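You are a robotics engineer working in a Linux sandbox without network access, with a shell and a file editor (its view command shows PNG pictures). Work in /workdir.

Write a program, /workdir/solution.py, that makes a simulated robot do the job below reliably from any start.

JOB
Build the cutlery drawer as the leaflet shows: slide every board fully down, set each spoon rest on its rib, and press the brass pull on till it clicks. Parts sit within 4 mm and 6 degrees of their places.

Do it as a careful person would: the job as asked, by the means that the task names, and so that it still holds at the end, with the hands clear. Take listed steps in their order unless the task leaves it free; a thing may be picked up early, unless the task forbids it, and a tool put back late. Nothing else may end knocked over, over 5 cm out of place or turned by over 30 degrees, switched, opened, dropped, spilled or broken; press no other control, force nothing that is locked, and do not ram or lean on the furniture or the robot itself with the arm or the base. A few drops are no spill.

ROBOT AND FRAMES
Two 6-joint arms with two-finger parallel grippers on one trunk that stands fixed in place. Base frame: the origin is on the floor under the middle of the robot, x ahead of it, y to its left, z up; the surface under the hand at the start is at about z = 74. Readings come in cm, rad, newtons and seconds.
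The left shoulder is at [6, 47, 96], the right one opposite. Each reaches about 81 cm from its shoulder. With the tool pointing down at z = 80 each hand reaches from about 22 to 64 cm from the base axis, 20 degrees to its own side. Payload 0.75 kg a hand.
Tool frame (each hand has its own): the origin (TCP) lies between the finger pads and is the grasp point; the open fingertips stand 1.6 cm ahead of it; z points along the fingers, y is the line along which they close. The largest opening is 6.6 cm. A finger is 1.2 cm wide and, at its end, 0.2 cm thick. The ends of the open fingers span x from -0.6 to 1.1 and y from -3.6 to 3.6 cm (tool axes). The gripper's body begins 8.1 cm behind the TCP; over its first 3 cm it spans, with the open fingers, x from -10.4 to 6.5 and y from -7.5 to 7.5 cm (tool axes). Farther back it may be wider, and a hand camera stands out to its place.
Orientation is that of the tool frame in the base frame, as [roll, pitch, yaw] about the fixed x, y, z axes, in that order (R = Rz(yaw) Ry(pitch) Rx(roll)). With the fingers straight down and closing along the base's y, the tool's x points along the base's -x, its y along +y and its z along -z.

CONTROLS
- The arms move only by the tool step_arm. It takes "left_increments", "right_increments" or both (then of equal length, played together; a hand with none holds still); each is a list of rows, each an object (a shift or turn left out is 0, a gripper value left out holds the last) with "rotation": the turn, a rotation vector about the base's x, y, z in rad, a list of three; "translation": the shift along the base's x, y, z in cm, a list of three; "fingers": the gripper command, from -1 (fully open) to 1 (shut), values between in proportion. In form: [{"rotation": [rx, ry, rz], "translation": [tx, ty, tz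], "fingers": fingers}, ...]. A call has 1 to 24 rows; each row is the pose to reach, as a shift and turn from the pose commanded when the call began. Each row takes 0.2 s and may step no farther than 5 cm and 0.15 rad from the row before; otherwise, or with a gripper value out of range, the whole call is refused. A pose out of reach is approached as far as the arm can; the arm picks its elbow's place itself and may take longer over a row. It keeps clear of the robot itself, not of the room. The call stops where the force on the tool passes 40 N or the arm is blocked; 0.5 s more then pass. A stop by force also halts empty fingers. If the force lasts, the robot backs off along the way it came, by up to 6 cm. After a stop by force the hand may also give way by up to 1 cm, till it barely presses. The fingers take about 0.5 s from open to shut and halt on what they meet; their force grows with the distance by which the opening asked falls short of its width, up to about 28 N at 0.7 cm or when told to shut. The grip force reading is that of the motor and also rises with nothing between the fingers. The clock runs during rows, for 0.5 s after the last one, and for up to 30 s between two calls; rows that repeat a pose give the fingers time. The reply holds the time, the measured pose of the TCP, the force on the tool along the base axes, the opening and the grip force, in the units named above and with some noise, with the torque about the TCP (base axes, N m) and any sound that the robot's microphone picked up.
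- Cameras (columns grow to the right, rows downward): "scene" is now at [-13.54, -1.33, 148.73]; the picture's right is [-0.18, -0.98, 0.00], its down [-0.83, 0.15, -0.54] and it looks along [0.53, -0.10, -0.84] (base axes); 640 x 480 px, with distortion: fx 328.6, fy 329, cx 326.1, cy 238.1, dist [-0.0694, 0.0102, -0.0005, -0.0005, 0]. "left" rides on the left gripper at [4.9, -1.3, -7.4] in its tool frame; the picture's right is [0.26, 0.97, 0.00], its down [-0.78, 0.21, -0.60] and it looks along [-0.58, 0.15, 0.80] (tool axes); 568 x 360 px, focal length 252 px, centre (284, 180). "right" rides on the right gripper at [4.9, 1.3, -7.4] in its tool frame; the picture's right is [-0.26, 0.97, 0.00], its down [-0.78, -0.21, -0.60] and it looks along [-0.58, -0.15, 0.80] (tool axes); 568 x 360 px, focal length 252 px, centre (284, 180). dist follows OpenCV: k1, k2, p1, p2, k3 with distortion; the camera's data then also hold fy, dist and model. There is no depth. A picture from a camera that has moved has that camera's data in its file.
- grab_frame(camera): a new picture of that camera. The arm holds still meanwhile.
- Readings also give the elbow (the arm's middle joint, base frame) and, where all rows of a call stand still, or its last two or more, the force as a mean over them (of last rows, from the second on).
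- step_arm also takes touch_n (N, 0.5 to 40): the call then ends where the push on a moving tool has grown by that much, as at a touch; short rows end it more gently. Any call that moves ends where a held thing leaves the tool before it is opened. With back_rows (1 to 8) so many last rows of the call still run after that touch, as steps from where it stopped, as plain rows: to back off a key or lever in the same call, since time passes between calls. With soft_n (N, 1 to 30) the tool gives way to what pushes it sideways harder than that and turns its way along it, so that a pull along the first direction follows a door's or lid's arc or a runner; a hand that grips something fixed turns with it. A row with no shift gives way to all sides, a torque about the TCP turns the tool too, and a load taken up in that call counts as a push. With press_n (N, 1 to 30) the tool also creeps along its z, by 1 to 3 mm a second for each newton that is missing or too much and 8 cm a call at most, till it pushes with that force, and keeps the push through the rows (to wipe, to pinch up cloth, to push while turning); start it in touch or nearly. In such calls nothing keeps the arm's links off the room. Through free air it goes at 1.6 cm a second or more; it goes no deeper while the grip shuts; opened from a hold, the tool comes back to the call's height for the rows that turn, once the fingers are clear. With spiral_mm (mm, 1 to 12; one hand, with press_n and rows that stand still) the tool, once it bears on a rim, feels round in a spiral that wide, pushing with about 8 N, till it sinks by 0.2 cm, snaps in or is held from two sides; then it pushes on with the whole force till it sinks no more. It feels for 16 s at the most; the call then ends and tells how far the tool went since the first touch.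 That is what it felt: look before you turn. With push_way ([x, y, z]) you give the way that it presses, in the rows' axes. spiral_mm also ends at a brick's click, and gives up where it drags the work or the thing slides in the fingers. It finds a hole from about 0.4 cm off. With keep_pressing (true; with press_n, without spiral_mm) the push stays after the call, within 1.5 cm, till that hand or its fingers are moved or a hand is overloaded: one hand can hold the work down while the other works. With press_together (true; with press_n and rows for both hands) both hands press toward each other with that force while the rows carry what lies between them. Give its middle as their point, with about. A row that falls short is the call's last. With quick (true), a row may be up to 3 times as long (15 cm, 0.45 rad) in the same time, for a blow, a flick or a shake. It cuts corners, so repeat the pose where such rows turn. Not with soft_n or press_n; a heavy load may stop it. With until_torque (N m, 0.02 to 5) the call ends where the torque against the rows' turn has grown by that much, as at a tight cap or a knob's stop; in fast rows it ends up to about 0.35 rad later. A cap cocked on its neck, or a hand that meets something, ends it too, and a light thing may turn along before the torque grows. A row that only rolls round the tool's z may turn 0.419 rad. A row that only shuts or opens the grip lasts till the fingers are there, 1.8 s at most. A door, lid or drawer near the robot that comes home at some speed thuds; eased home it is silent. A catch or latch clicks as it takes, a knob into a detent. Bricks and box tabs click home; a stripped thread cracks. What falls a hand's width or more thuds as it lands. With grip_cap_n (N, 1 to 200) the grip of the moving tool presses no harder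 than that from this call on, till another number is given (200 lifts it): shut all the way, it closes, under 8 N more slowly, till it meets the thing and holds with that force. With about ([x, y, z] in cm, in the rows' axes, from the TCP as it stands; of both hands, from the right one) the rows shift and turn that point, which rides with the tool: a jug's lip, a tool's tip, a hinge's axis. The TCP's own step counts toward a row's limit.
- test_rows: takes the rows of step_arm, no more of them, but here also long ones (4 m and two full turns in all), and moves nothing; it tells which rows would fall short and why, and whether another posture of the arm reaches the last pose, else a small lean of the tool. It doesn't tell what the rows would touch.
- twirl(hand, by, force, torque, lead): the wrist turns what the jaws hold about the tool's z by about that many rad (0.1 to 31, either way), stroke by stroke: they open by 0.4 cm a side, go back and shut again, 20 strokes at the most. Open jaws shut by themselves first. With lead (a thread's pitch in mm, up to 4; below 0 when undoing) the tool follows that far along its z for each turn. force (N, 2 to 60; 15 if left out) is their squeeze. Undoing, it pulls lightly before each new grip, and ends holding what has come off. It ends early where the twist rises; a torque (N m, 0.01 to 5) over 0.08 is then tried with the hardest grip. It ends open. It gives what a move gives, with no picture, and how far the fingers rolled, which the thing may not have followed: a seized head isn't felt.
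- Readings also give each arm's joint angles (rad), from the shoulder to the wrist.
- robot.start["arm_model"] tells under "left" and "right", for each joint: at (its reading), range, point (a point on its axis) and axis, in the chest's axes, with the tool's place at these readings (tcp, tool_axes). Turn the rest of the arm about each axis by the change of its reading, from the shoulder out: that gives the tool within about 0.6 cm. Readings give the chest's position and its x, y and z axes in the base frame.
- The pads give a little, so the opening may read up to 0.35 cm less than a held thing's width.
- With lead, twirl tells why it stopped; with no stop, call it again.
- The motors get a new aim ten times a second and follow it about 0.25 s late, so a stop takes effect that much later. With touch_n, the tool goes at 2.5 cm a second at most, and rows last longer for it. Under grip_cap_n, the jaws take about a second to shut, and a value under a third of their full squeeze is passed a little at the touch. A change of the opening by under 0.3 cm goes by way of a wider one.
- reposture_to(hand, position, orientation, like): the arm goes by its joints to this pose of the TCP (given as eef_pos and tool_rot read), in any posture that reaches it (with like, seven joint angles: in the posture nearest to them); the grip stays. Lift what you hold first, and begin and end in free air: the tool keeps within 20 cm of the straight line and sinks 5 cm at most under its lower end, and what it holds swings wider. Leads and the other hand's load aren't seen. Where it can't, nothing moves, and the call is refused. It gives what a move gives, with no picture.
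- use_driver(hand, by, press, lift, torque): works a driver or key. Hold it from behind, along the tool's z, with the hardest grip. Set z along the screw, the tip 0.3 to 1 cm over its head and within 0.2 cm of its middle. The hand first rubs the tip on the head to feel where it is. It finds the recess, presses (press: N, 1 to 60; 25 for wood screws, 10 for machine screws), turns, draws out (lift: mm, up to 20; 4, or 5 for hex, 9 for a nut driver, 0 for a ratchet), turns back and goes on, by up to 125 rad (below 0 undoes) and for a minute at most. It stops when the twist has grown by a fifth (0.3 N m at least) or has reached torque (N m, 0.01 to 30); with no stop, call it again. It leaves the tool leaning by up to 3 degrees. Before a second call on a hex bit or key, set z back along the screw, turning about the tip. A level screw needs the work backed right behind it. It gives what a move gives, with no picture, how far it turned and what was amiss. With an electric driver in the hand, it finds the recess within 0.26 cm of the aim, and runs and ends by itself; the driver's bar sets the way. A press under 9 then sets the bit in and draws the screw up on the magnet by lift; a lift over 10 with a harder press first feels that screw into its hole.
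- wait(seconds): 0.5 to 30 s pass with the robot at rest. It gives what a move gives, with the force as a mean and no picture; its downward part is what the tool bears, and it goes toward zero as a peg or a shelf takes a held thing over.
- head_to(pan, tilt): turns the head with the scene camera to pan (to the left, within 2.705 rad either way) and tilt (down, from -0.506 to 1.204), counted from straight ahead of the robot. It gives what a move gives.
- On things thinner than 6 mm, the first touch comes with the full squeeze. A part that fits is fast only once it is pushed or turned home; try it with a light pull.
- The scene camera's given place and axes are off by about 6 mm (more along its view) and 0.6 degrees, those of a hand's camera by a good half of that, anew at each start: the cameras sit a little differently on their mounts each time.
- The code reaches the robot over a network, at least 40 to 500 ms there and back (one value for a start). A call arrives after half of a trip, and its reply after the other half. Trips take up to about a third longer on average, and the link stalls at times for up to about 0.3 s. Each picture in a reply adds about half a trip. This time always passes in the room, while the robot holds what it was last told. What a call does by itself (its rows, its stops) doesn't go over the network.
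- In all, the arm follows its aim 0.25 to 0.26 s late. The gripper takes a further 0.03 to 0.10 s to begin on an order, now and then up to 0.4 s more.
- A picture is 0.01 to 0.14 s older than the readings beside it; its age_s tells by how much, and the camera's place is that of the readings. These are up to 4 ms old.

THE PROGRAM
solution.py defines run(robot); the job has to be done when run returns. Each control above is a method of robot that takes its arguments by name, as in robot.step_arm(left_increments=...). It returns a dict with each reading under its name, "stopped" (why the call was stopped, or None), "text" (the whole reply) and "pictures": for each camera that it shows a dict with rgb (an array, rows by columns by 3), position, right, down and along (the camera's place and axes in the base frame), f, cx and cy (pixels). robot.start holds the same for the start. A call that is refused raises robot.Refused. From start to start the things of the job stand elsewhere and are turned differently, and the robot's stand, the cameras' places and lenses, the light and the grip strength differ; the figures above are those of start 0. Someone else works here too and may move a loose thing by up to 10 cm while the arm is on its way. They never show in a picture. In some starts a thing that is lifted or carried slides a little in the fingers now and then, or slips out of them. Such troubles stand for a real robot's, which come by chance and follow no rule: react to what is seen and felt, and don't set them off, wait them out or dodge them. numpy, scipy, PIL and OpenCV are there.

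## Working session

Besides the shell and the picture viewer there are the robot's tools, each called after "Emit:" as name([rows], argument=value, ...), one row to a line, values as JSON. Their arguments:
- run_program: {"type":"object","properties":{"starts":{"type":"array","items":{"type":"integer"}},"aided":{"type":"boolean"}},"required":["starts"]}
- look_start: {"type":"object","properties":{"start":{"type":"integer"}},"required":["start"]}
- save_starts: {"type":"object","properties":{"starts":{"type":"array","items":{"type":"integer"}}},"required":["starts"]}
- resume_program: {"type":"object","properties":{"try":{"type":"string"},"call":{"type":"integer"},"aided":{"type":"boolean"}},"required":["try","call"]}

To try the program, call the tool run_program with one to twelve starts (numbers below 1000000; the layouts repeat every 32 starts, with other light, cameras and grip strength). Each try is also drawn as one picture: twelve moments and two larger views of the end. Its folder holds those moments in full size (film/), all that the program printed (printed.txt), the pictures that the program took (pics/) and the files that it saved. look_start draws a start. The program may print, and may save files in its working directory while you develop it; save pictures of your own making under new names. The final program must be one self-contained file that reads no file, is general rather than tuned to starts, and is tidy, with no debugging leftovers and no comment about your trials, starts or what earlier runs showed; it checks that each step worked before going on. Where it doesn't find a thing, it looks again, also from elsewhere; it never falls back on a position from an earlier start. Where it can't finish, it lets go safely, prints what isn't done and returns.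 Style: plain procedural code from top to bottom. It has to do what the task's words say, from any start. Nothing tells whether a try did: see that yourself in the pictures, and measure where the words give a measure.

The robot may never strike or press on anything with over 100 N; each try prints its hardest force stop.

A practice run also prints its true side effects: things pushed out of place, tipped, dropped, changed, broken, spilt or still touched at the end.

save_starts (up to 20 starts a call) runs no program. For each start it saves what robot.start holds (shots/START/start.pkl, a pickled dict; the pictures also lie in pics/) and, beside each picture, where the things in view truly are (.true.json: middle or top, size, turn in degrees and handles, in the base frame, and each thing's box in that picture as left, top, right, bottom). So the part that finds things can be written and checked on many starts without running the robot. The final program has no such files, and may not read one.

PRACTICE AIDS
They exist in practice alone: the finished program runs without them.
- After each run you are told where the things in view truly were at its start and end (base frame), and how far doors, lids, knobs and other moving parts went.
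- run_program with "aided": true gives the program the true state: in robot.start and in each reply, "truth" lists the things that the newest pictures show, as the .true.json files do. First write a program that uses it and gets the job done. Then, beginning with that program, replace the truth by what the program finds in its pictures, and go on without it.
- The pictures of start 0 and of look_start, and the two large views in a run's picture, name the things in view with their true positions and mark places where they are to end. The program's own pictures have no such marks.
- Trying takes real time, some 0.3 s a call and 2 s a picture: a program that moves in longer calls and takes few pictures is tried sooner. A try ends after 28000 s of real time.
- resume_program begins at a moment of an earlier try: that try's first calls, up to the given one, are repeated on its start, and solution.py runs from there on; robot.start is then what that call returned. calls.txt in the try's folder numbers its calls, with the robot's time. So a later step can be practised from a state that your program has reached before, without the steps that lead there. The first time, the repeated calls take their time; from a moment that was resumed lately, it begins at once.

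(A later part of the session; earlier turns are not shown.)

View /workdir/v/a.png

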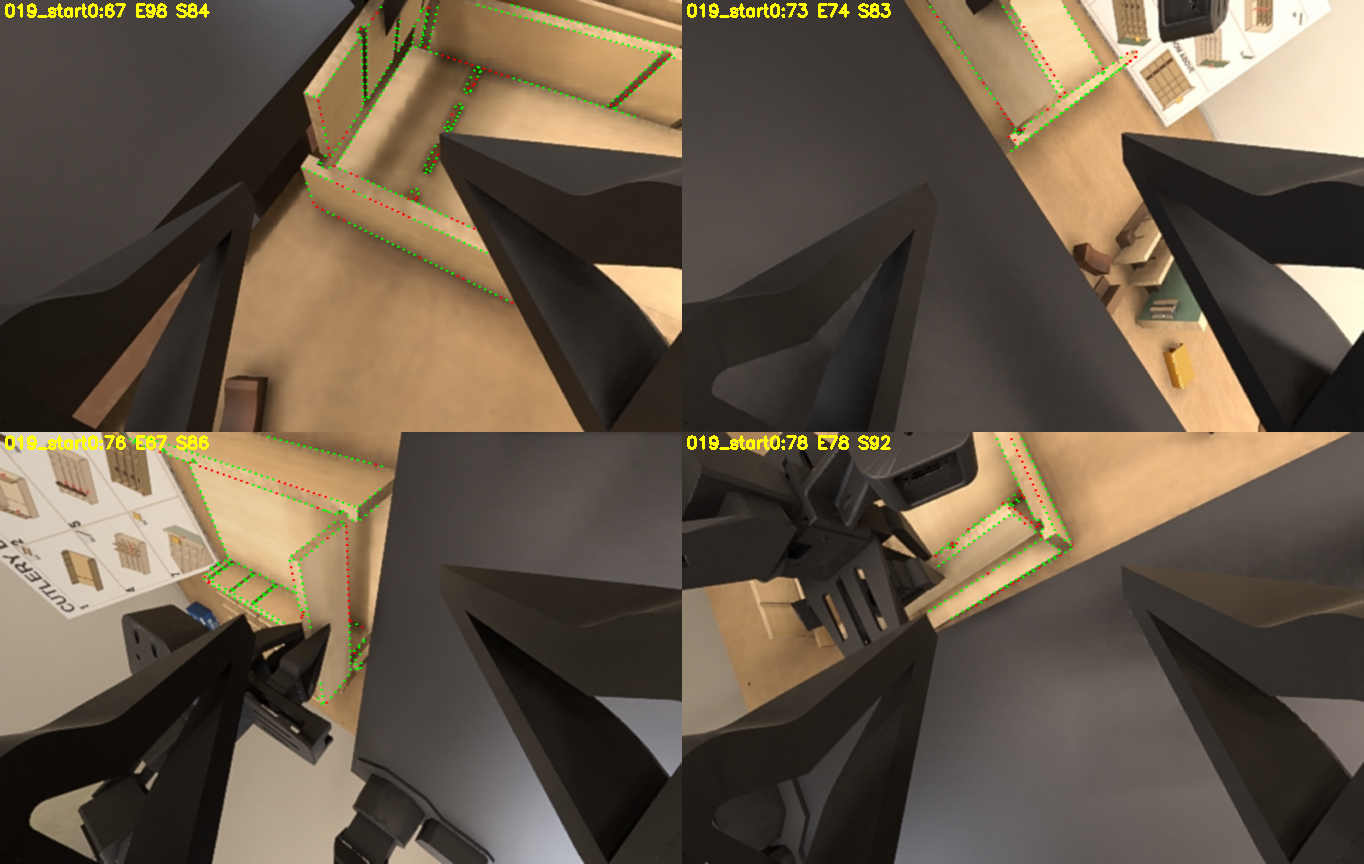

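```bash
cd /workdir && ls && wc -l src/*.py
```

```text
__pycache__
cal.json
cal.pkl
cal.py
calf.py
core.py
ex.py
exp.py
geo.py
kin.py
lk.py
mk.sh
mont.py
pics
plot.py
runs
shots
solution.py
src
start0
t1.py
t2.py
t3.py
t4.py
t5.py
t6.py
t7.py
t8.py
t9.py
tf.py
tf2.py
tf3.py
tf4.py
tf5.py
v
vis.py
  174 src/a_geometry.py
  159 src/b_shapes.py
  137 src/c_estimate.py
  246 src/d_vision.py
   79 src/dev.py
   78 src/e_track.py
  206 src/f_motion.py
  217 src/g_plan.py
  103 src/h_skills.py
 1399 total
```

```bash
cd /workdir && cat src/a_geometry.py src/b_shapes.py src/c_estimate.py
```

```text
"""Builds the cutlery drawer with two soft arms.

One Kalman filter holds the errors of the arms and cameras and the pose of every part; it is fed by
fitting the parts' edges in the pictures. The shell is slid to where a hand reaches it well. One hand
brings a part over its place while the other watches, and the last millimetre is found by feel.
Lengths are in cm, angles in rad unless a name or a comment says degrees.
"""
import itertools
from types import SimpleNamespace

import cv2
import numpy as np
from scipy import ndimage, sparse
from scipy.sparse.csgraph import dijkstra
from scipy.spatial.distance import cdist

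W = SimpleNamespace()          # all that is known about the robot and the things
HANDS = ('left', 'right')
OTHER = {'left': 'right', 'right': 'left'}
TABLE_Z = 74.0
UP = np.array([0.0, 0.0, 1.0])


# ------------------------------------------------------------------ rigid motions

def rot(vector):
    return cv2.Rodrigues(np.array(vector, float))[0]


def rotvec(R):
    skew = np.array([R[2, 1] - R[1, 2], R[0, 2] - R[2, 0], R[1, 0] - R[0, 1]]) / 2
    sine, cosine = np.linalg.norm(skew), (np.trace(R) - 1) / 2
    if cosine < -0.99:
        return cv2.Rodrigues(np.array(R, float))[0].ravel()
    return skew * np.arctan2(sine, cosine) / max(sine, 1e-12)


def rot_x(a):
    return np.array([[1.0, 0, 0], [0, np.cos(a), -np.sin(a)], [0, np.sin(a), np.cos(a)]])


def rot_y(a):
    return np.array([[np.cos(a), 0, np.sin(a)], [0, 1.0, 0], [-np.sin(a), 0, np.cos(a)]])


def rot_z(a):
    return np.array([[np.cos(a), -np.sin(a), 0], [np.sin(a), np.cos(a), 0], [0, 0, 1.0]])


def pose(R=np.eye(3), p=(0, 0, 0)):
    T = np.eye(4)
    T[:3, :3], T[:3, 3] = R, p
    return T


def shift(x=0.0, y=0.0, z=0.0):
    return pose(p=(x, y, z))


def flat(x, y, yaw, z=TABLE_Z):
    return pose(rot_z(yaw), (x, y, z))


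def inv(T):
    return pose(T[:3, :3].T, -T[:3, :3].T @ T[:3, 3])


def carry(T, points):
    return np.asarray(points, float) @ T[:3, :3].T + T[:3, 3]


def nudge(step):
    return pose(rot(step[3:]), step[:3])


def offset(A, B):
    """Shift and turn that lead from pose A to pose B, in the axes of A."""
    D = inv(A) @ B
    return np.r_[D[:3, 3], rotvec(D[:3, :3])]


def between(A, B, share):
    return A @ nudge(offset(A, B) * share)


def yaw_of(T):
    return np.arctan2(T[1, 0], T[0, 0])


def wrap(angle):
    return (angle + np.pi) % (2 * np.pi) - np.pi


def adjoint(T):
    """Turns a small shift and turn in the axes of T into a twist about the base's origin."""
    R, A = T[:3, :3], np.zeros((6, 6))
    A[:3, :3] = A[3:, 3:] = R
    A[:3, 3:] = np.cross(T[:3, 3], R.T).T
    return A


def spread(cm, degrees):
    return np.r_[np.broadcast_to(cm, 3), np.radians(np.broadcast_to(degrees, 3))]


# ------------------------------------------------------------------ the arms

MIRROR = {'left': -1, 'right': 1}
UPPER_ARM, ELBOW_KINK, FOREARM, WRIST_TO_TCP = np.hypot(30, 6), np.arctan2(6, 30), 30.0, 20.0
LONGEST = 59.9                 # shoulder to wrist, short of a straight elbow
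JOINT_LOW = np.array([-2.9, -1.7, 0.1, -2.95, 0.25, -2.95])
JOINT_HIGH = np.array([2.9, 1.17, 2.95, 2.95, 2.12, 2.95])
STIFFNESS = np.array([40.0, 150, 130, 25, 100, 15])                 # N m / rad
DEAD_BAND = np.array([5.5, 14, 11, 2, 1, 5]) / 1000                 # what friction holds back
PARKED = np.array([-0.1, -0.3, 1.7, 0, 1.5, 0])


def shoulder(hand):
    return np.array([6.0, -47.0 * MIRROR[hand], 96.0])


def links(hand, q):
    """Tool pose, elbow, wrist, and the axis of each joint."""
    s = MIRROR[hand]
    turret = rot_z(s * q[0])
    elbow = shoulder(hand) + turret @ rot_y(q[1] + ELBOW_KINK)[:, 2] * UPPER_ARM
    forearm = turret @ rot_y(q[1] + q[2])
    wrist = elbow + forearm[:, 2] * FOREARM
    rolled = forearm @ rot_z(s * q[3])
    R = rolled @ rot_y(q[4]) @ rot_z(s * q[5])
    axes = np.array([s * UP, turret[:, 1], turret[:, 1], s * forearm[:, 2], rolled[:, 1], s * R[:, 2]])
    return pose(R, wrist + R[:, 2] * WRIST_TO_TCP), elbow, wrist, axes


def tool_at(hand, q):
    return links(hand, q)[0]


def joint_twists(hand, q, about=(0, 0, 0)):
    """Motion of the tool at the point given, for a small turn of each joint."""
    _, elbow, wrist, axes = links(hand, q)
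    pivots = np.array([shoulder(hand)] * 2 + [elbow] + [wrist] * 3) - about
    return np.vstack([np.cross(pivots, axes).T, axes.T])


def joints_for(hand, T):
    """Joint angles for one or many tool poses, and about by how many cm each is within the arm's reach."""
    s = MIRROR[hand]
    wrist = T[..., :3, 3] - T[..., :3, 2] * WRIST_TO_TCP - shoulder(hand)
    far, out = np.linalg.norm(wrist, axis=-1), np.hypot(wrist[..., 0], wrist[..., 1])
    waist = np.arctan2(wrist[..., 1], wrist[..., 0])
    bend = np.arccos(np.clip((far ** 2 - UPPER_ARM ** 2 - FOREARM ** 2) / (2 * UPPER_ARM * FOREARM), -1, 1))
    lean = np.arctan2(out, wrist[..., 2]) - np.arctan2(FOREARM * np.sin(bend), UPPER_ARM + FOREARM * np.cos(bend))
    cw, sw, cp, sp = [f(angle)[..., None] for angle in (waist, lean + bend) for f in (np.cos, np.sin)]
    outward, sideways = cw * T[..., 0, :3] + sw * T[..., 1, :3], cw * T[..., 1, :3] - sw * T[..., 0, :3]
    across, ahead = cp * outward - sp * T[..., 2, :3], sp * outward + cp * T[..., 2, :3]
    q = np.stack([s * waist, lean - ELBOW_KINK, bend + ELBOW_KINK, s * np.arctan2(sideways[..., 2], across[..., 2]),
                  np.arccos(np.clip(ahead[..., 2], -1, 1)), s * np.arctan2(ahead[..., 1], -ahead[..., 0])], -1)
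    spare = 20 * np.minimum(q - JOINT_LOW, JOINT_HIGH - q).min(-1)
    return q, np.minimum(np.minimum(LONGEST - far, out - 12), spare)


def joints_near(hand, T, q):
    """Joint angles close to q that bring the tool to T, or as near as they can."""
    weight = np.array([1, 1, 1, 20, 20, 20.0])
    for _ in range(4):
        now = tool_at(hand, q)
        J = joint_twists(hand, q, now[:3, 3]) * weight[:, None]
        miss = np.r_[T[:3, 3] - now[:3, 3], rotvec(T[:3, :3] @ now[:3, :3].T)] * weight
        q = q + np.linalg.solve(J.T @ J + 0.5 * np.eye(6), J.T @ miss)
        q[2] = max(q[2], ELBOW_KINK + 0.12)
    return q


# ------------------------------------------------------------------ shapes
# Each part has its origin under its middle, x along its length and z up.

WOOD, RIB, STEEL, GREEN, WALNUT, BRASS, PAPER, ROBOT, TABLE = range(9)
ALBEDO = np.array([1.0, 0.55, 0.6, 0.5, 0.3, 0.8, 1.4, 0.12, 0.68])


def block(lower, upper):
    """Planes round the convex block between two quadrangles."""
    lower, upper = np.array(lower, float), np.array(upper, float)
    middle = (lower + upper).mean(0) / 2
    faces = [lower, upper] + [np.array([lower[k - 1], lower[k], upper[k], upper[k - 1]]) for k in range(4)]
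    planes = []
    for face in faces:
        normal = np.cross(face[2] - face[0], face[3] - face[1])
        normal *= np.sign(normal @ (face.mean(0) - middle)) / np.linalg.norm(normal)
        planes.append(np.r_[normal, normal @ face.mean(0)])
    return planes


def rectangle(x0, x1, y0, y1, z):
    return [(x0, y0, z), (x1, y0, z), (x1, y1, z), (x0, y1, z)]


def cuboid(x0, x1, y0, y1, z0, z1):
    return block(rectangle(x0, x1, y0, y1, z0), rectangle(x0, x1, y0, y1, z1))


def both(boxes, axis):
    """The boxes and their mirror images."""
    mirrored = [(*b[:2 * axis], -b[2 * axis + 1], -b[2 * axis], *b[2 * axis + 2:]) for b in boxes]
    return list(boxes) + mirrored


def corner_edges(full, grid):
    """All outer and inner edges of the filled cells of a grid."""
    edges, full = [], np.pad(full, 1).astype(int)
    for a in range(3):
        b, c = (a + 1) % 3, (a + 2) % 3
        f = full.transpose(a, b, c)
        code = f[:, :-1, :-1] + 2 * f[:, 1:, :-1] + 4 * f[:, :-1, 1:] + 8 * f[:, 1:, 1:]
        code[~np.isin(code, (1, 2, 4, 8, 7, 11, 13, 14))] = 0
        for j, k in np.argwhere(code.any(0)):
            turns = np.flatnonzero(np.diff(code[:, j, k]))
            for first, last in zip(turns, turns[1:]):
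                if code[first + 1, j, k]:
                    edge = np.zeros((2, 3))
                    edge[:, a], edge[:, b], edge[:, c] = grid[a][[first, last]], grid[b][j], grid[c][k]
                    edges.append(edge)
    return edges


def make_shape(pieces, materials, edges, boxes, grooves=()):
    boxes = np.array([b[:6] for b in boxes], float).reshape(-1, 3, 2)
    low, high = boxes[:, :, 0].min(0), boxes[:, :, 1].max(0)
    outline = []
    for box in boxes:
        ticks = [np.linspace(a, b, int((b - a) / 1.1) + 2) for a, b in box]
        points = np.stack(np.meshgrid(*ticks), -1).reshape(-1, 3)
        outline.append(points[((points == box[:, 0]) | (points == box[:, 1])).sum(1) >= 2])
    return SimpleNamespace(pieces=np.array(pieces, np.float32), materials=np.array(materials), boxes=boxes,
                           edges=np.array(edges, float).reshape(-1, 2, 3), low=low, high=high,
                           grooves=np.array(grooves, float).reshape(-1, 3, 2), outline=np.vstack(outline),
                           middle=(low + high) / 2, radius=np.linalg.norm(high - low) / 2)


def solid(boxes, grooves=(), notches=()):
    """Shape made of boxes (x0, x1, y0, y1, z0, z1, material), with shadowy grooves and open notches cut out."""
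    every = list(boxes) + list(grooves) + list(notches)
    grid = [np.unique(np.round([b[2 * a + k] for b in every for k in (0, 1)], 4)) for a in range(3)]
    centres = [(g[1:] + g[:-1]) / 2 for g in grid]
    cells = np.full([len(c) for c in centres], -1)
    for b in every:
        inside = [(centres[a] > b[2 * a]) & (centres[a] < b[2 * a + 1]) for a in range(3)]
        cells[np.ix_(*inside)] = b[6] if len(b) > 6 else -1
    edges, pieces, materials = corner_edges(cells >= 0, grid), [], []
    while (cells >= 0).any():
        low = np.argwhere(cells >= 0)[0]
        high, material = low + 1, cells[tuple(low)]
        for a in (2, 1, 0):
            while high[a] < cells.shape[a]:
                layer = [slice(*ends) for ends in zip(low, high)]
                layer[a] = high[a]
                if (cells[tuple(layer)] != material).any():
                    break
                high[a] += 1
        cells[tuple(slice(*ends) for ends in zip(low, high))] = -1
        pieces.append(cuboid(*[grid[a][end[a]] for a in range(3) for end in (low, high)]))
        materials.append(material)
    return make_shape(pieces, materials, edges, boxes, grooves)


def spoon_rest():
    top = [(-2.3, 2.42), (-1.82, 2.6), (-1.2, 2.1), (-0.45, 1.82), (0.45, 1.82), (1.2, 2.1), (1.82, 2.6), (2.3, 2.42)]
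    pieces = [cuboid(*b) for b in both([(-2.3, 2.3, 0.37, 1.2, 0, 0.65)], 1)]
    edges = [[(x, -1.2, z), (x, 1.2, z)] for x, z in top if abs(x) > 1.5]
    for (xa, za), (xb, zb) in zip(top, top[1:]):
        roof = [(xa, -1.2, za), (xb, -1.2, zb), (xb, 1.2, zb), (xa, 1.2, za)]
        pieces.append(block(rectangle(xa, xb, -1.2, 1.2, 0.65), roof))
        edges += [roof[:2], roof[2:]]
    for s in (-1, 1):
        edges.append([(-2.3, 1.2 * s, 0), (2.3, 1.2 * s, 0)])
        for x in (-2.3, 2.3):
            face = [(x, 1.2 * s, 2.42), (x, 1.2 * s, 0), (x, 0.37 * s, 0), (x, 0.37 * s, 0.65)]
            edges += list(zip(face, face[1:]))
    return make_shape(pieces, [WALNUT] * len(pieces), edges, [(-2.3, 2.3, -1.2, 1.2, 0, 2.6)])


def gripper(hand, opening):
    """The hand as it hides things from a camera, with the finger edges that its own camera sees."""
    pieces, edges = [], []
    for s in (-1, 1):
        tip, root = [rectangle(x0, x1, s * (opening / 2 + inner), s * (opening / 2 + outer), z)
                     for x0, x1, inner, outer, z in FINGER]
        pieces.append(block(root, tip))
        pieces.append(cuboid(-2.7, 3.0, s * (opening / 2 + 0.6), s * (opening / 2 + 2.6), -8.2, -4.2))
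        tip, root = np.array(tip), np.array(root)
        edges += [[tip[k], tip[k] + 0.55 * (root[k] - tip[k])] for k in (0, 2)] + [tip[:2]]
    pieces += [cuboid(-2.6, 2.8, -7.5, 7.5, -10.9, -8.1), cuboid(-3.2, 3.2, -3.2, 3.2, -23, -10.9),
               cuboid(-11, -3, -2.4, 2.4, -15, -10.3)]
    y = 1.5 * MIRROR[hand]
    pieces.append(cuboid(4.7, 7.0, y - 1.1, y + 1.1, -9.2, -6.8))
    return make_shape(pieces, [ROBOT] * len(pieces), edges, [(-11, 7, -7.5, 7.5, -23, 1.6)])


FINGER = ((-0.31, 0.69, 0.0, 0.18, 1.62), (-2.74, 2.13, 0.67, 3.19, -5.4))       # tip and root: x, x, inner y, outer y, z
FLOOR_Z = 0.9
END_X, CROSS_X, LONG_X, RIB_X = (-15.94, 15.34), (3.93, 9.45), -0.29, -9.35
LONG_Y, RIB_Y = (-5.46, 0.0, 5.46), (-8.25, -2.74, 2.74, 8.25)
SHAPES = {
    'shell': solid([(-17.4, 16.8, -10.68, 10.68, 0, FLOOR_Z, WOOD)]
                   + both([(-17.4, 16.8, 10.68, 11.9, 0, 7, WOOD), (16.8, 17.28, 11.16, 11.44, 2.3, 5.3, STEEL),
                           (17.28, 17.4, 10.63, 11.93, 2.3, 5.3, STEEL)], 1)
                   + [(RIB_X - 0.3, RIB_X + 0.3, y - 1.6, y + 1.6, FLOOR_Z, 1.5, RIB) for y in RIB_Y],
                   both([(x - w, x + w, 10.68, 11.19, FLOOR_Z, 7)
                         for x, w in zip(END_X + CROSS_X, (0.49, 0.49, 0.34, 0.34))], 1)),
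    'end board': solid([(-11, 11, -0.455, 0.455, 0, 6.1, WOOD)],
                       [(x - 0.34, x + 0.34, -0.455, -0.05, 0, 6.1) for x in LONG_Y]),
    'long divider': solid([(-15.45, 15.45, -0.31, 0.31, 0, 4.8, WOOD)],
                          [(x - LONG_X - 0.335, x - LONG_X + 0.335, -0.31, 0.31, 2.42, 4.8) for x in CROSS_X]),
    'cross divider': solid([(-11, 11, -0.31, 0.31, 0, 4.8, WOOD)],
                           [(x - 0.335, x + 0.335, -0.31, 0.31, 0, 2.42) for x in LONG_Y]),
    'spoon rest': spoon_rest(),
    'front': solid([(-13.4, 13.4, -0.75, 0.75, 0, 8.4, GREEN)]
                   + both([(9.8, 13.0, 0.75, 0.82, 2.2, 5.17, STEEL), (10.28, 12.22, 0.75, 1.35, 1.9, 5.17, STEEL)], 0),
                   both([(10.97, 11.53, 0.82, 1.35, 1.9, 5.0)], 0), [(-2.57, 2.57, -0.75, 0.75, 8.1, 8.4)]),
    'pull': solid([(-2.5, 2.5, -3.0, 1.0, 1.38, 1.6, BRASS), (-2.5, 2.5, -3.0, -2.78, 0.85, 1.38, BRASS)]
                  + both([(-2.5, 2.5, 0.77, 1.0, 0, 1.38, BRASS)], 1)),
    'left rack': solid([(-7.7, 7.7, -9.55, 10.45, 0, 0.6, WALNUT)] + both([(6.3, 7.7, -9.55, 10.45, 0.6, 2, WALNUT)], 0)),
    'right rack': solid([(-6.7, 6.7, -6.75, 6.05, 0, 0.6, WALNUT)] + both([(5.3, 6.7, -6.75, 6.05, 0.6, 2, WALNUT)], 0)),
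    'stand': solid([(-3.2, 3.2, -2.15, 2.15, 0, 0.4, WALNUT), (-3.0, 3.0, -0.5, 0.85, 0.4, 2.3, WALNUT)]),
    'leaflet': solid([(-21, 21, -0.2, 0.2, 0, 29.7, PAPER)]),
}
RACK_SLOTS = {'left rack': [('end board', 8.0), ('end board', 4.0), ('long divider', 0.0), ('long divider', -3.8),
                            ('long divider', -7.6)],
              'right rack': [('cross divider', 4.2), ('cross divider', 0.4)]}
LEAFLET_LEAN = pose(rot_x(np.radians(-26.5)))


# ------------------------------------------------------------------ the estimate
# A frame has a pose T in its parent (None: the base) and six entries in the filter for that pose's error.

def add_frame(parent, T, sigma, kind=None):
    size = len(W.cov)
    W.cov = np.pad(W.cov, (0, 6))
    W.cov[size:, size:] = np.diag(np.square(sigma))
    frame = SimpleNamespace(at=slice(size, size + 6), parent=parent, T=T, arm=None, kind=kind, shape=SHAPES.get(kind))
    W.frames.append(frame)
    return frame


def place(frame):
    if frame is None:
        return np.eye(4)
    if frame.arm:
        return tool_at(frame.arm, true_joints(frame.arm))
    return place(frame.parent) @ frame.T


def place_in(frame, reference):
    return inv(place(reference)) @ place(frame)


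def true_joints(hand):
    return W.q[hand] + W.arm[hand].T


def twist(frame):
    """How the frame moves with each entry of the filter."""
    if frame is None:
        return np.zeros((6, len(W.cov)))
    motion = twist(frame.parent)
    motion[:, frame.at] += joint_twists(frame.arm, true_joints(frame.arm)) if frame.arm else adjoint(place(frame))
    return motion


def twist_in(frame, reference):
    return np.linalg.solve(adjoint(place(frame)), twist(frame) - twist(reference))


def doubt(frame, reference):
    """Standard deviations of the frame's pose as seen from the reference, in its own axes."""
    J = twist_in(frame, reference)
    return np.sqrt(np.diag(J @ W.cov @ J.T))


def correct(step):
    for frame in W.frames:
        frame.T = frame.T + step[frame.at] if frame.arm else frame.T @ nudge(step[frame.at])


def snapshot():
    return W.cov.copy(), [(frame, frame.parent, frame.T) for frame in W.frames]


def restore(state):
    W.cov, W.frames = state[0].copy(), [frame for frame, _, _ in state[1]]
    for frame, parent, T in state[1]:
        frame.parent, frame.T = parent, T


def loosen(frame, sigma, about=np.eye(4), upright=False):
    """Allows that the frame has moved by sigma: about a place in it, or (upright) along the base's axes."""
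    motion = adjoint(pose(place(frame)[:3, :3].T) if upright else about)
    W.cov[frame.at, frame.at] += motion @ np.diag(np.square(sigma)) @ motion.T


def put(frame, parent, T, sigma, upright=False):
    """Forgets what was known of the frame's pose."""
    frame.parent, frame.T = parent, T
    W.cov[frame.at], W.cov[:, frame.at] = 0, 0
    loosen(frame, np.asarray(sigma) + 1e-5, upright=upright)


def attach(frame, parent):
    change = np.eye(len(W.cov))
    change[frame.at] = twist_in(frame, parent)
    W.cov = change @ W.cov @ change.T
    frame.T, frame.parent = place_in(frame, parent), parent
    loosen(frame, np.full(6, 1e-4))


def constrain(frame, reference, T, sigma):
    """Takes in that the frame lies at T in the reference, within sigma."""
    J = twist_in(frame, reference)
    gain = np.linalg.solve(J @ W.cov @ J.T + np.diag(np.square(sigma)), J @ W.cov).T
    W.cov = W.cov - gain @ J @ W.cov
    correct(gain @ offset(place_in(frame, reference), T))


def read(reply):
    """Takes in the readings of a reply. What the joints' offsets don't explain of a hand's pose fades as it moves."""
    W.reply = reply
    for hand in HANDS:
        roll, pitch, yaw = reply[hand + '_tool_rot']
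        T = pose(rot_z(yaw) @ rot_y(pitch) @ rot_x(roll), reply[hand + '_eef_pos'])
        q = joints_near(hand, T, np.delete(reply[hand + '_joint angles'], 2))
        moved = np.linalg.norm(q - W.q.get(hand, q))
        kept, slack = np.exp(-moved / 0.5 - min(moved, 0.02)), W.hand[hand]
        slack.T = nudge(offset(np.eye(4), slack.T) * kept)
        W.cov[slack.at] *= kept
        W.cov[:, slack.at] *= kept
        loosen(slack, SLACK * np.sqrt(1.003 - kept ** 2))
        W.q[hand], W.opening[hand] = q, max(reply[hand + '_gripper_width'], 0.0)


def camera_pose(picture):
    left, _, right = np.linalg.svd(np.array([picture['right'], picture['down'], picture['along']], float).T)
    return pose(left @ right, picture['position'])


def begin(robot):
    start = robot.start
    vars(W).clear()
    vars(W).update(robot=robot, cov=np.zeros((0, 0)), frames=[], things=[], q={}, opening={}, arm={}, hand={},
                   camera={}, lens={}, held={}, aim={}, sag={}, random=np.random.default_rng(0))
    for hand in HANDS:
        W.arm[hand] = add_frame(None, np.zeros(6), np.array([10, 15, 20, 22, 33, 30]) / 1000)
        W.arm[hand].arm = hand
        W.hand[hand] = add_frame(W.arm[hand], np.eye(4), SLACK)
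        W.held[hand], W.sag[hand] = None, np.zeros(6)
    read(start)
    for hand in HANDS:
        W.aim[hand] = tool_at(hand, W.q[hand])
        mount = inv(W.aim[hand]) @ camera_pose(start['pictures'][hand])
        W.camera[hand] = add_frame(W.hand[hand], mount, spread(0.25, 0.3))
    W.camera['scene'] = add_frame(None, camera_pose(start['pictures']['scene']), spread((0.5, 0.5, 0.9), 0.5))
    for name, picture in start['pictures'].items():
        K = np.array([[picture['f'], 0, picture['cx'] - 0.5], [0, picture.get('fy', picture['f']), picture['cy'] - 0.5],
                      [0, 0, 1.0]])
        W.lens[name] = SimpleNamespace(K=K, size=picture['rgb'].shape[1::-1], dist=picture.get('dist'))


SLACK = spread(0.12, 0.25)
```

```bash
cd /workdir && cat src/d_vision.py src/e_track.py
```

```text
# ------------------------------------------------------------------ seeing

PLATE = solid([(-40, 18.0, -65, 65, 0, 83.5, ROBOT)])          # what the arms stand on
LIMB = solid([(-3.4, 3.4, -3.4, 3.4, -3, 33, ROBOT)])


def along(start, end):
    z = (end - start) / np.linalg.norm(end - start)
    x = np.cross(z, UP + 1e-3)
    x /= np.linalg.norm(x)
    return pose(np.array([x, np.cross(z, x), z]).T, start)


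def arm_bodies(hand, q, opening):
    T, elbow, wrist, _ = links(hand, q)
    key = hand, round(opening, 2)
    if key not in GRIPPERS:
        GRIPPERS[key] = gripper(*key)
    return [(W.hand[hand], GRIPPERS[key], T @ W.hand[hand].T), (None, LIMB, along(elbow, wrist)),
            (None, LIMB, along(shoulder(hand), elbow))]


GRIPPERS = {}


def bodies():
    """Frame, shape and pose of all that a camera may see."""
    every = [(thing, thing.shape, place(thing)) for thing in W.things] + [(None, PLATE, np.eye(4))]
    for hand in HANDS:
        every += arm_bodies(hand, true_joints(hand), W.opening[hand])
    return every


def hit_pieces(pieces, origin, rays):
    """Where and through which plane each ray enters each convex piece."""
    ahead = pieces[:, :, 3] - pieces[:, :, :3] @ origin.astype(np.float32)
    near = np.full((len(rays), len(pieces)), -1e9, np.float32)
    far, side = -near, np.zeros(near.shape, np.int8)
    for k in range(6):
        slope = rays @ pieces[:, k, :3].T
        slope[np.abs(slope) < 1e-9] = 1e-9
        t = ahead[:, k] / slope
        later = (slope < 0) & (t > near)
        near, side[later] = np.where(later, t, near), k
        far = np.where(slope < 0, far, np.minimum(far, t))
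    return np.where((near < far) & (near > 1.0), near, np.inf), side


def cast(scene, origin, rays):
    """For each ray the distance, material and likely brightness of what it meets, and which body that is."""
    distance = np.where(rays[:, 2] < -1e-3, (TABLE_Z - origin[2]) / np.minimum(rays[:, 2], -1e-3), 1e4) + 3
    material, light, who = np.full(len(rays), TABLE), np.full(len(rays), ALBEDO[TABLE]), np.full(len(rays), -1)
    for n, (_, shape, T) in enumerate(scene):
        o, d = (origin - T[:3, 3]) @ T[:3, :3], (rays @ T[:3, :3] + 1e-9).astype(np.float32)
        ta, tb = (shape.low - o) / d, (shape.high - o) / d
        near, far = np.minimum(ta, tb).max(1), np.maximum(ta, tb).min(1)
        i = np.flatnonzero((near < far) & (far > 0) & (near < distance))
        if not len(i):
            continue
        t, side = hit_pieces(shape.pieces, o, d[i])
        row, piece = np.arange(len(i)), t.argmin(1)
        nearer = t[row, piece] < distance[i]
        i, row, piece = i[nearer], row[nearer], piece[nearer]
        normal, stuff = shape.pieces[piece, side[row, piece], :3], shape.materials[piece]
        stuff = np.where((stuff == GREEN) & (np.abs(normal[:, 1]) < 0.5), WOOD, stuff)
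        outside = (o + d[i] * t[row, piece, None] + 0.02 * normal)[:, None]
        deep = ((outside > shape.grooves[:, :, 0]) & (outside < shape.grooves[:, :, 1])).all(2).any(1)
        distance[i], material[i], who[i] = t[row, piece], stuff, n
        light[i] = ALBEDO[stuff] * np.where(deep, 0.4, 0.7 + 0.3 * np.clip(normal @ T[2, :3], 0, 1))
    return distance, material, light, who


def make_view(name, rgb):
    lens = W.lens[name]
    if lens.dist is not None:
        maps = cv2.initUndistortRectifyMap(lens.K, np.array(lens.dist, float), None, lens.K, lens.size, cv2.CV_32FC1)
        rgb = cv2.remap(rgb, *maps, cv2.INTER_CUBIC)
    return SimpleNamespace(name=name, K=lens.K, size=lens.size, T=place(W.camera[name]),
                           image=cv2.GaussianBlur(rgb.astype(np.float32), (0, 0), 0.6))


def take_view(name):
    return make_view(name, W.robot.grab_frame(camera=name)['pictures'][name]['rgb'])


def project(view, points):
    c = (points - view.T[:3, 3]) @ view.T[:3, :3]
    return c[..., :2] / np.maximum(c[..., 2:], 0.1) * view.K[[0, 1], [0, 1]] + view.K[:2, 2], c


def pixel_rays(view, uv):
    d = np.c_[(uv - view.K[:2, 2]) / view.K[[0, 1], [0, 1]], np.ones(len(uv))] @ view.T[:3, :3].T
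    return d / np.linalg.norm(d, axis=1, keepdims=True)


def edge_samples(view, scene, wanted, gap):
    """Visible points on the edges of the wanted frames' bodies, with the contrast expected across them."""
    chosen = [n for n, body in enumerate(scene) if body[0] in wanted]
    edges = np.concatenate([carry(scene[n][2], scene[n][1].edges) for n in chosen])
    owner = np.concatenate([[n] * len(scene[n][1].edges) for n in chosen])
    (width, height), K, eye = view.size, view.K, view.T[:3, 3]
    c = project(view, edges)[1]
    first, last = np.zeros(len(edges)), np.ones(len(edges))
    for border in ([K[0, 0], 0, K[0, 2] - 3], [-K[0, 0], 0, width - 4 - K[0, 2]],
                   [0, K[1, 1], K[1, 2] - 3], [0, -K[1, 1], height - 4 - K[1, 2]]):
        a, b = c[:, 0] @ border, c[:, 1] @ border
        t = a / np.where(np.abs(a - b) < 1e-9, 1e-9, a - b)
        first = np.where(a < 0, np.maximum(first, np.where(b < 0, 2, t)), first)
        last = np.where((b < 0) & (a >= 0), np.minimum(last, t), last)
    k = np.flatnonzero(last > first)
    ends = edges[k, :1] + np.c_[first[k], last[k]][:, :, None] * (edges[k, 1:] - edges[k, :1])
    uv, c = project(view, ends)
    span = uv[:, 1] - uv[:, 0]
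    length = np.linalg.norm(span, axis=1)
    count = np.where(length > 3, np.maximum(1, (length - 2) // gap), 0).astype(int)
    e = np.repeat(np.arange(len(k)), count)
    s = (np.arange(len(e)) - np.repeat(np.cumsum(count) - count, count) + 0.5) / count[e]
    in_space = s / c[e, 1, 2] / (s / c[e, 1, 2] + (1 - s) / c[e, 0, 2])
    points, uv = ends[e, 0] + in_space[:, None] * (ends[e, 1] - ends[e, 0]), uv[e, 0] + s[:, None] * span[e]
    far = np.linalg.norm(points - eye, axis=1)
    i = np.flatnonzero(cast(scene, eye, pixel_rays(view, uv))[0] > far - 0.03)
    e, tangent = e[i], span[e[i]] / length[e[i], None]
    normal, body = tangent[:, ::-1] * [-1, 1], owner[k[e]]
    beside = cast(scene, eye, pixel_rays(view, np.vstack([uv[i] - 1.5 * normal, uv[i] + 1.5 * normal])))
    distance, material, light, who = [x.reshape(2, -1) for x in beside]
    sign = np.where(np.isin(material, (STEEL, BRASS)).any(0), 0, np.log(light[1] / light[0]))
    keep = ((distance > far[i] - 0.6) | (who == body)).all(0) & ~((material == ROBOT) & (who != body)).any(0)
    samples = dict(points=points[i], uv=uv[i], normal=normal, tangent=tangent, body=body, edge=k[e], sign=sign,
                   half=np.minimum(gap, length[e] / count[e] - 1) / 2, material=material.T, far=far[i])
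    return SimpleNamespace(**{name: values[keep] for name, values in samples.items()})


def edge_profiles(view, S, reach):
    """Strength of the edges met at each pixel step along each sample's normal, and their place between pixels."""
    line = S.uv[:, None] + np.arange(-reach - 2, reach + 3)[:, None] * S.normal[:, None]
    colour = 0
    for k in (-0.75, -0.25, 0.25, 0.75):
        at = (line + (k * S.half[:, None] * S.tangent)[:, None]).astype(np.float32)
        colour = colour + cv2.remap(view.image, at[..., 0], at[..., 1], cv2.INTER_LINEAR, None, cv2.BORDER_REPLICATE) / 4
    slope, grey = (colour[:, 2:] - colour[:, :-2]) / 2, colour.mean(2)
    size = np.sqrt((slope ** 2).mean(2))
    before, middle, after = size[:, :-2], size[:, 1:-1], size[:, 2:]
    peak = (middle >= after) & (middle > before)
    fraction = np.where(peak, (after - before) / (2 * np.maximum(2 * middle - after - before, 1e-6)), 0)
    contrast = 3 * middle / ((grey[:, 4:] + grey[:, :-4]) / 2 + 15)
    agrees = np.sign(slope[:, 1:-1].mean(2)) * S.sign[:, None]
    worth = np.where(np.abs(S.sign)[:, None] < 0.15, 0.6, np.where(agrees > 0, 1, np.where(agrees > -0.3, 0.4, 0.05)))
    return np.where(peak, worth * contrast ** 2 / (contrast ** 2 + 0.005), 0), fraction


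def attraction(strength, fraction, width):
    """For each half-pixel place on each normal: the score there, and the place of the edge that draws it."""
    steps = strength.shape[1]
    best = np.argsort(-strength, 1)[:, :max(3, steps // 4)]
    heights = np.take_along_axis(strength, best, 1).astype(np.float32)
    peaks = (best + np.take_along_axis(fraction, best, 1)).astype(np.float32)
    x = np.arange(2 * steps - 1, dtype=np.float32) / 2
    score = np.zeros((len(best), len(x)), np.float32)
    aim = np.zeros_like(score)
    for height, peak in zip(heights.T[:, :, None], peaks.T[:, :, None]):
        value = height / (1 + ((x - peak) / width) ** 2) ** 2
        aim, score = np.where(value > score, peak, aim), np.maximum(value, score)
    return score, aim - steps // 2


def sample_twists(view, S):
    """How far each sample moves along its normal (pixels) for a twist of its body."""
    c, n = project(view, S.points)[1], S.normal * view.K[[0, 1], [0, 1]]
    g = np.c_[n / c[:, 2:], -(n * c[:, :2]).sum(1) / c[:, 2] ** 2] @ view.T[:3, :3].T
    return np.c_[g, np.cross(S.points, g)]


def sample_jacobian(view, scene, S):
    G, J, camera = sample_twists(view, S), np.zeros((len(S.uv), len(W.cov))), twist(W.camera[view.name])
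    for n in np.unique(S.body):
        J[S.body == n] = G[S.body == n] @ (twist(scene[n][0]) - camera)
    return J


def sample_weights(view, S, scores):
    """The samples of one edge share most of their error."""
    together = np.bincount(S.edge, scores)[S.edge]
    return scores / (0.12 + together * (0.06 + (0.015 * view.K[0, 0] / S.far) ** 2))


def align(J, now, profiles, widths, tries):
    """Best of several robust fits; the unknowns are in standard deviations and now is how far they have moved."""
    size, reach, rows = J.shape[1], profiles[0].shape[1] // 2, np.arange(len(J))
    outer = (J[:, :, None] * J[:, None]).reshape(len(J), -1)
    X = W.random.normal(size=(tries, size)) * W.random.uniform(0.3, 1.4, (tries, 1)) - now
    X[0] = 0
    for width in widths:
        (score, aim), trust = attraction(*profiles, width), 1 / (1 + width ** 2)
        for _ in range(3):
            moved = X.astype(np.float32) @ J.T
            at = np.clip(np.round(2 * (moved + reach)).astype(int), 0, 4 * reach)
            weight = score[rows, at] * (np.abs(moved) <= reach)
            curvature = trust * (weight @ outer).reshape(-1, size, size) + np.eye(size)
            pull = trust * (weight * (aim[rows, at] - moved)) @ J - now - X
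            X = X + np.linalg.solve(curvature, pull[..., None])[..., 0]
        order = np.argsort(((X + now) ** 2).sum(1) - weight.sum(1))[:max(1, len(X) * 2 // 3)]
        X = X[order]
    return X[0]


def fit(view, wanted):
    """Corrects the estimate till the edges of the wanted frames lie on those in the picture.

    Returns for each of them the share of its edges that was found (None if too little of it is in view)."""
    root = np.linalg.cholesky((W.cov + W.cov.T) / 2 + 1e-11 * np.eye(len(W.cov)))
    moved, reach = np.zeros(len(root)), None
    for stage in ('coarse', 'medium', 'fine', 'last'):
        view.T, scene = place(W.camera[view.name]), bodies()
        S = edge_samples(view, scene, wanted, 4.0 if stage in ('fine', 'last') or len(wanted) < 2 else 7.0)
        if len(S.uv) < 6:
            return [None] * len(wanted)
        J = sample_jacobian(view, scene, S) @ root
        if stage == 'last':
            break
        values, vectors = np.linalg.eigh(J.T @ J)
        basis = vectors[:, -int(np.clip((values > 0.05).sum(), 1, 18)):]
        if reach is None:
            reach = int(np.clip(3 * np.percentile(np.linalg.norm(J, axis=1), 90) + 2, 3, 45))
            tries = 1 if reach < 5 else 40 if reach < 12 else 150
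        else:
            reach, tries = min(reach, 8 if stage == 'medium' else 4), 1
        widths = [w for w in (12, 8, 5, 3, 2, 1.3) if w <= max(reach / 2.5, 2)]
        step = align((J @ basis).astype(np.float32), basis.T @ moved, edge_profiles(view, S, reach), widths, tries)
        step = basis @ (step + basis.T @ moved) - moved
        correct(root @ step)
        moved += step
    profiles = edge_profiles(view, S, 3)
    score, aim = (table[:, 6] for table in attraction(*profiles, 1.3))
    weights = sample_weights(view, S, score * score.clip(0, 0.4) / 0.4)
    narrowed = np.linalg.inv(J.T @ (J * weights[:, None]) + np.eye(len(root)))
    step = narrowed @ (J.T @ (weights * aim) - moved)
    correct(root @ step)
    W.cov, view.T, view.surprise = root @ narrowed @ root.T, place(W.camera[view.name]), np.linalg.norm(moved + step)
    score = attraction(*profiles, 1.3 if view.name == 'scene' else 2.2)[0][:, 6]
    shares, expected = [], np.where(np.abs(S.sign) > 0.25, 1.0, np.where(S.sign == 0, 0.4, 0.25))
    for frame in wanted:
        mine = np.isin(S.body, [n for n, body in enumerate(scene) if body[0] is frame])
        shares.append(score[mine].sum() / expected[mine].sum() if expected[mine].sum() > 4 else None)
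    return shares


# ------------------------------------------------------------------ following the things

FOUND, CLEAR = 0.52, 0.68      # share of its edges from which a thing counts as seen, and as seen well
FIXED = ('left rack', 'right rack', 'stand', 'leaflet')
RESTING = spread((1, 1, 0.02), (0.1, 0.1, 5))
IN_HAND = spread((0.15, 0.03, 0.15), (1, 4, 0.6))
IN_SLOT = spread((0.15, 0.05, 0.1), (0.7, 0.3, 0.2))


def add_thing(kind, parent, T, sigma):
    thing = add_frame(parent, T, np.zeros(6), kind)
    thing.seat, thing.share = None, None
    put(thing, parent, T, sigma, upright=True)
    W.things.append(thing)
    return thing


def in_shell():
    return [W.shell] + [thing for thing in W.things if thing.parent is W.shell]


def allow_motion(thing, amount):
    if thing in W.held.values():
        loosen(thing, amount * IN_HAND, inv(thing.T) @ shift(z=0.7))
    elif thing.parent is not None:
        loosen(thing, amount * IN_SLOT)
    elif thing.kind not in FIXED:
        loosen(thing, amount * RESTING / 2, upright=True)


def match(view, wanted):
    """Fits the things to a picture, with more freedom for those that have moved. Returns those that are not there."""
    start, results, weak = snapshot(), [], []
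    for freedom in (0, 1, 3):
        restore(start)
        for thing in weak:
            allow_motion(thing, freedom)
        shares = fit(view, wanted)
        results.append((sum(share or 0 for share in shares) - 0.04 * freedom, shares, snapshot()))
        poor = [thing for thing, share in zip(wanted, shares) if share is not None and share < CLEAR]
        weak += [thing for thing in poor if thing not in weak]
        if not poor:
            break
    _, shares, state = max(results, key=lambda result: result[0])
    restore(state)
    for thing, share in zip(wanted, shares):
        thing.share = share
    lost = [thing for thing in wanted if thing.share is not None and thing.share < FOUND]
    if lost:
        restore(start)
        seen = [thing for thing in wanted if (thing.share or 0) >= FOUND]
        if seen:
            fit(view, seen)
    return lost


def look(camera, wanted=None):
    wanted = wanted or [thing for thing in W.things if thing.kind not in FIXED]
    for thing in wanted:
        allow_motion(thing, 0.05)
    return match(take_view(camera), wanted)


def is_seen(thing):
    return (thing.share or 0) >= FOUND


def calibrate(hand, rgb):
    """Finds from the fingers in its picture how a hand's camera sits on its mount."""
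    view, start, results = make_view(hand, rgb), snapshot(), []
    for _ in range(8):
        restore(start)
        results.append((fit(view, [W.hand[hand]])[0] or 0, snapshot()))
        if results[-1][0] > 0.93:
            break
    share, state = max(results, key=lambda result: result[0])
    restore(state if share > 0.75 else start)
    return share > 0.75
```

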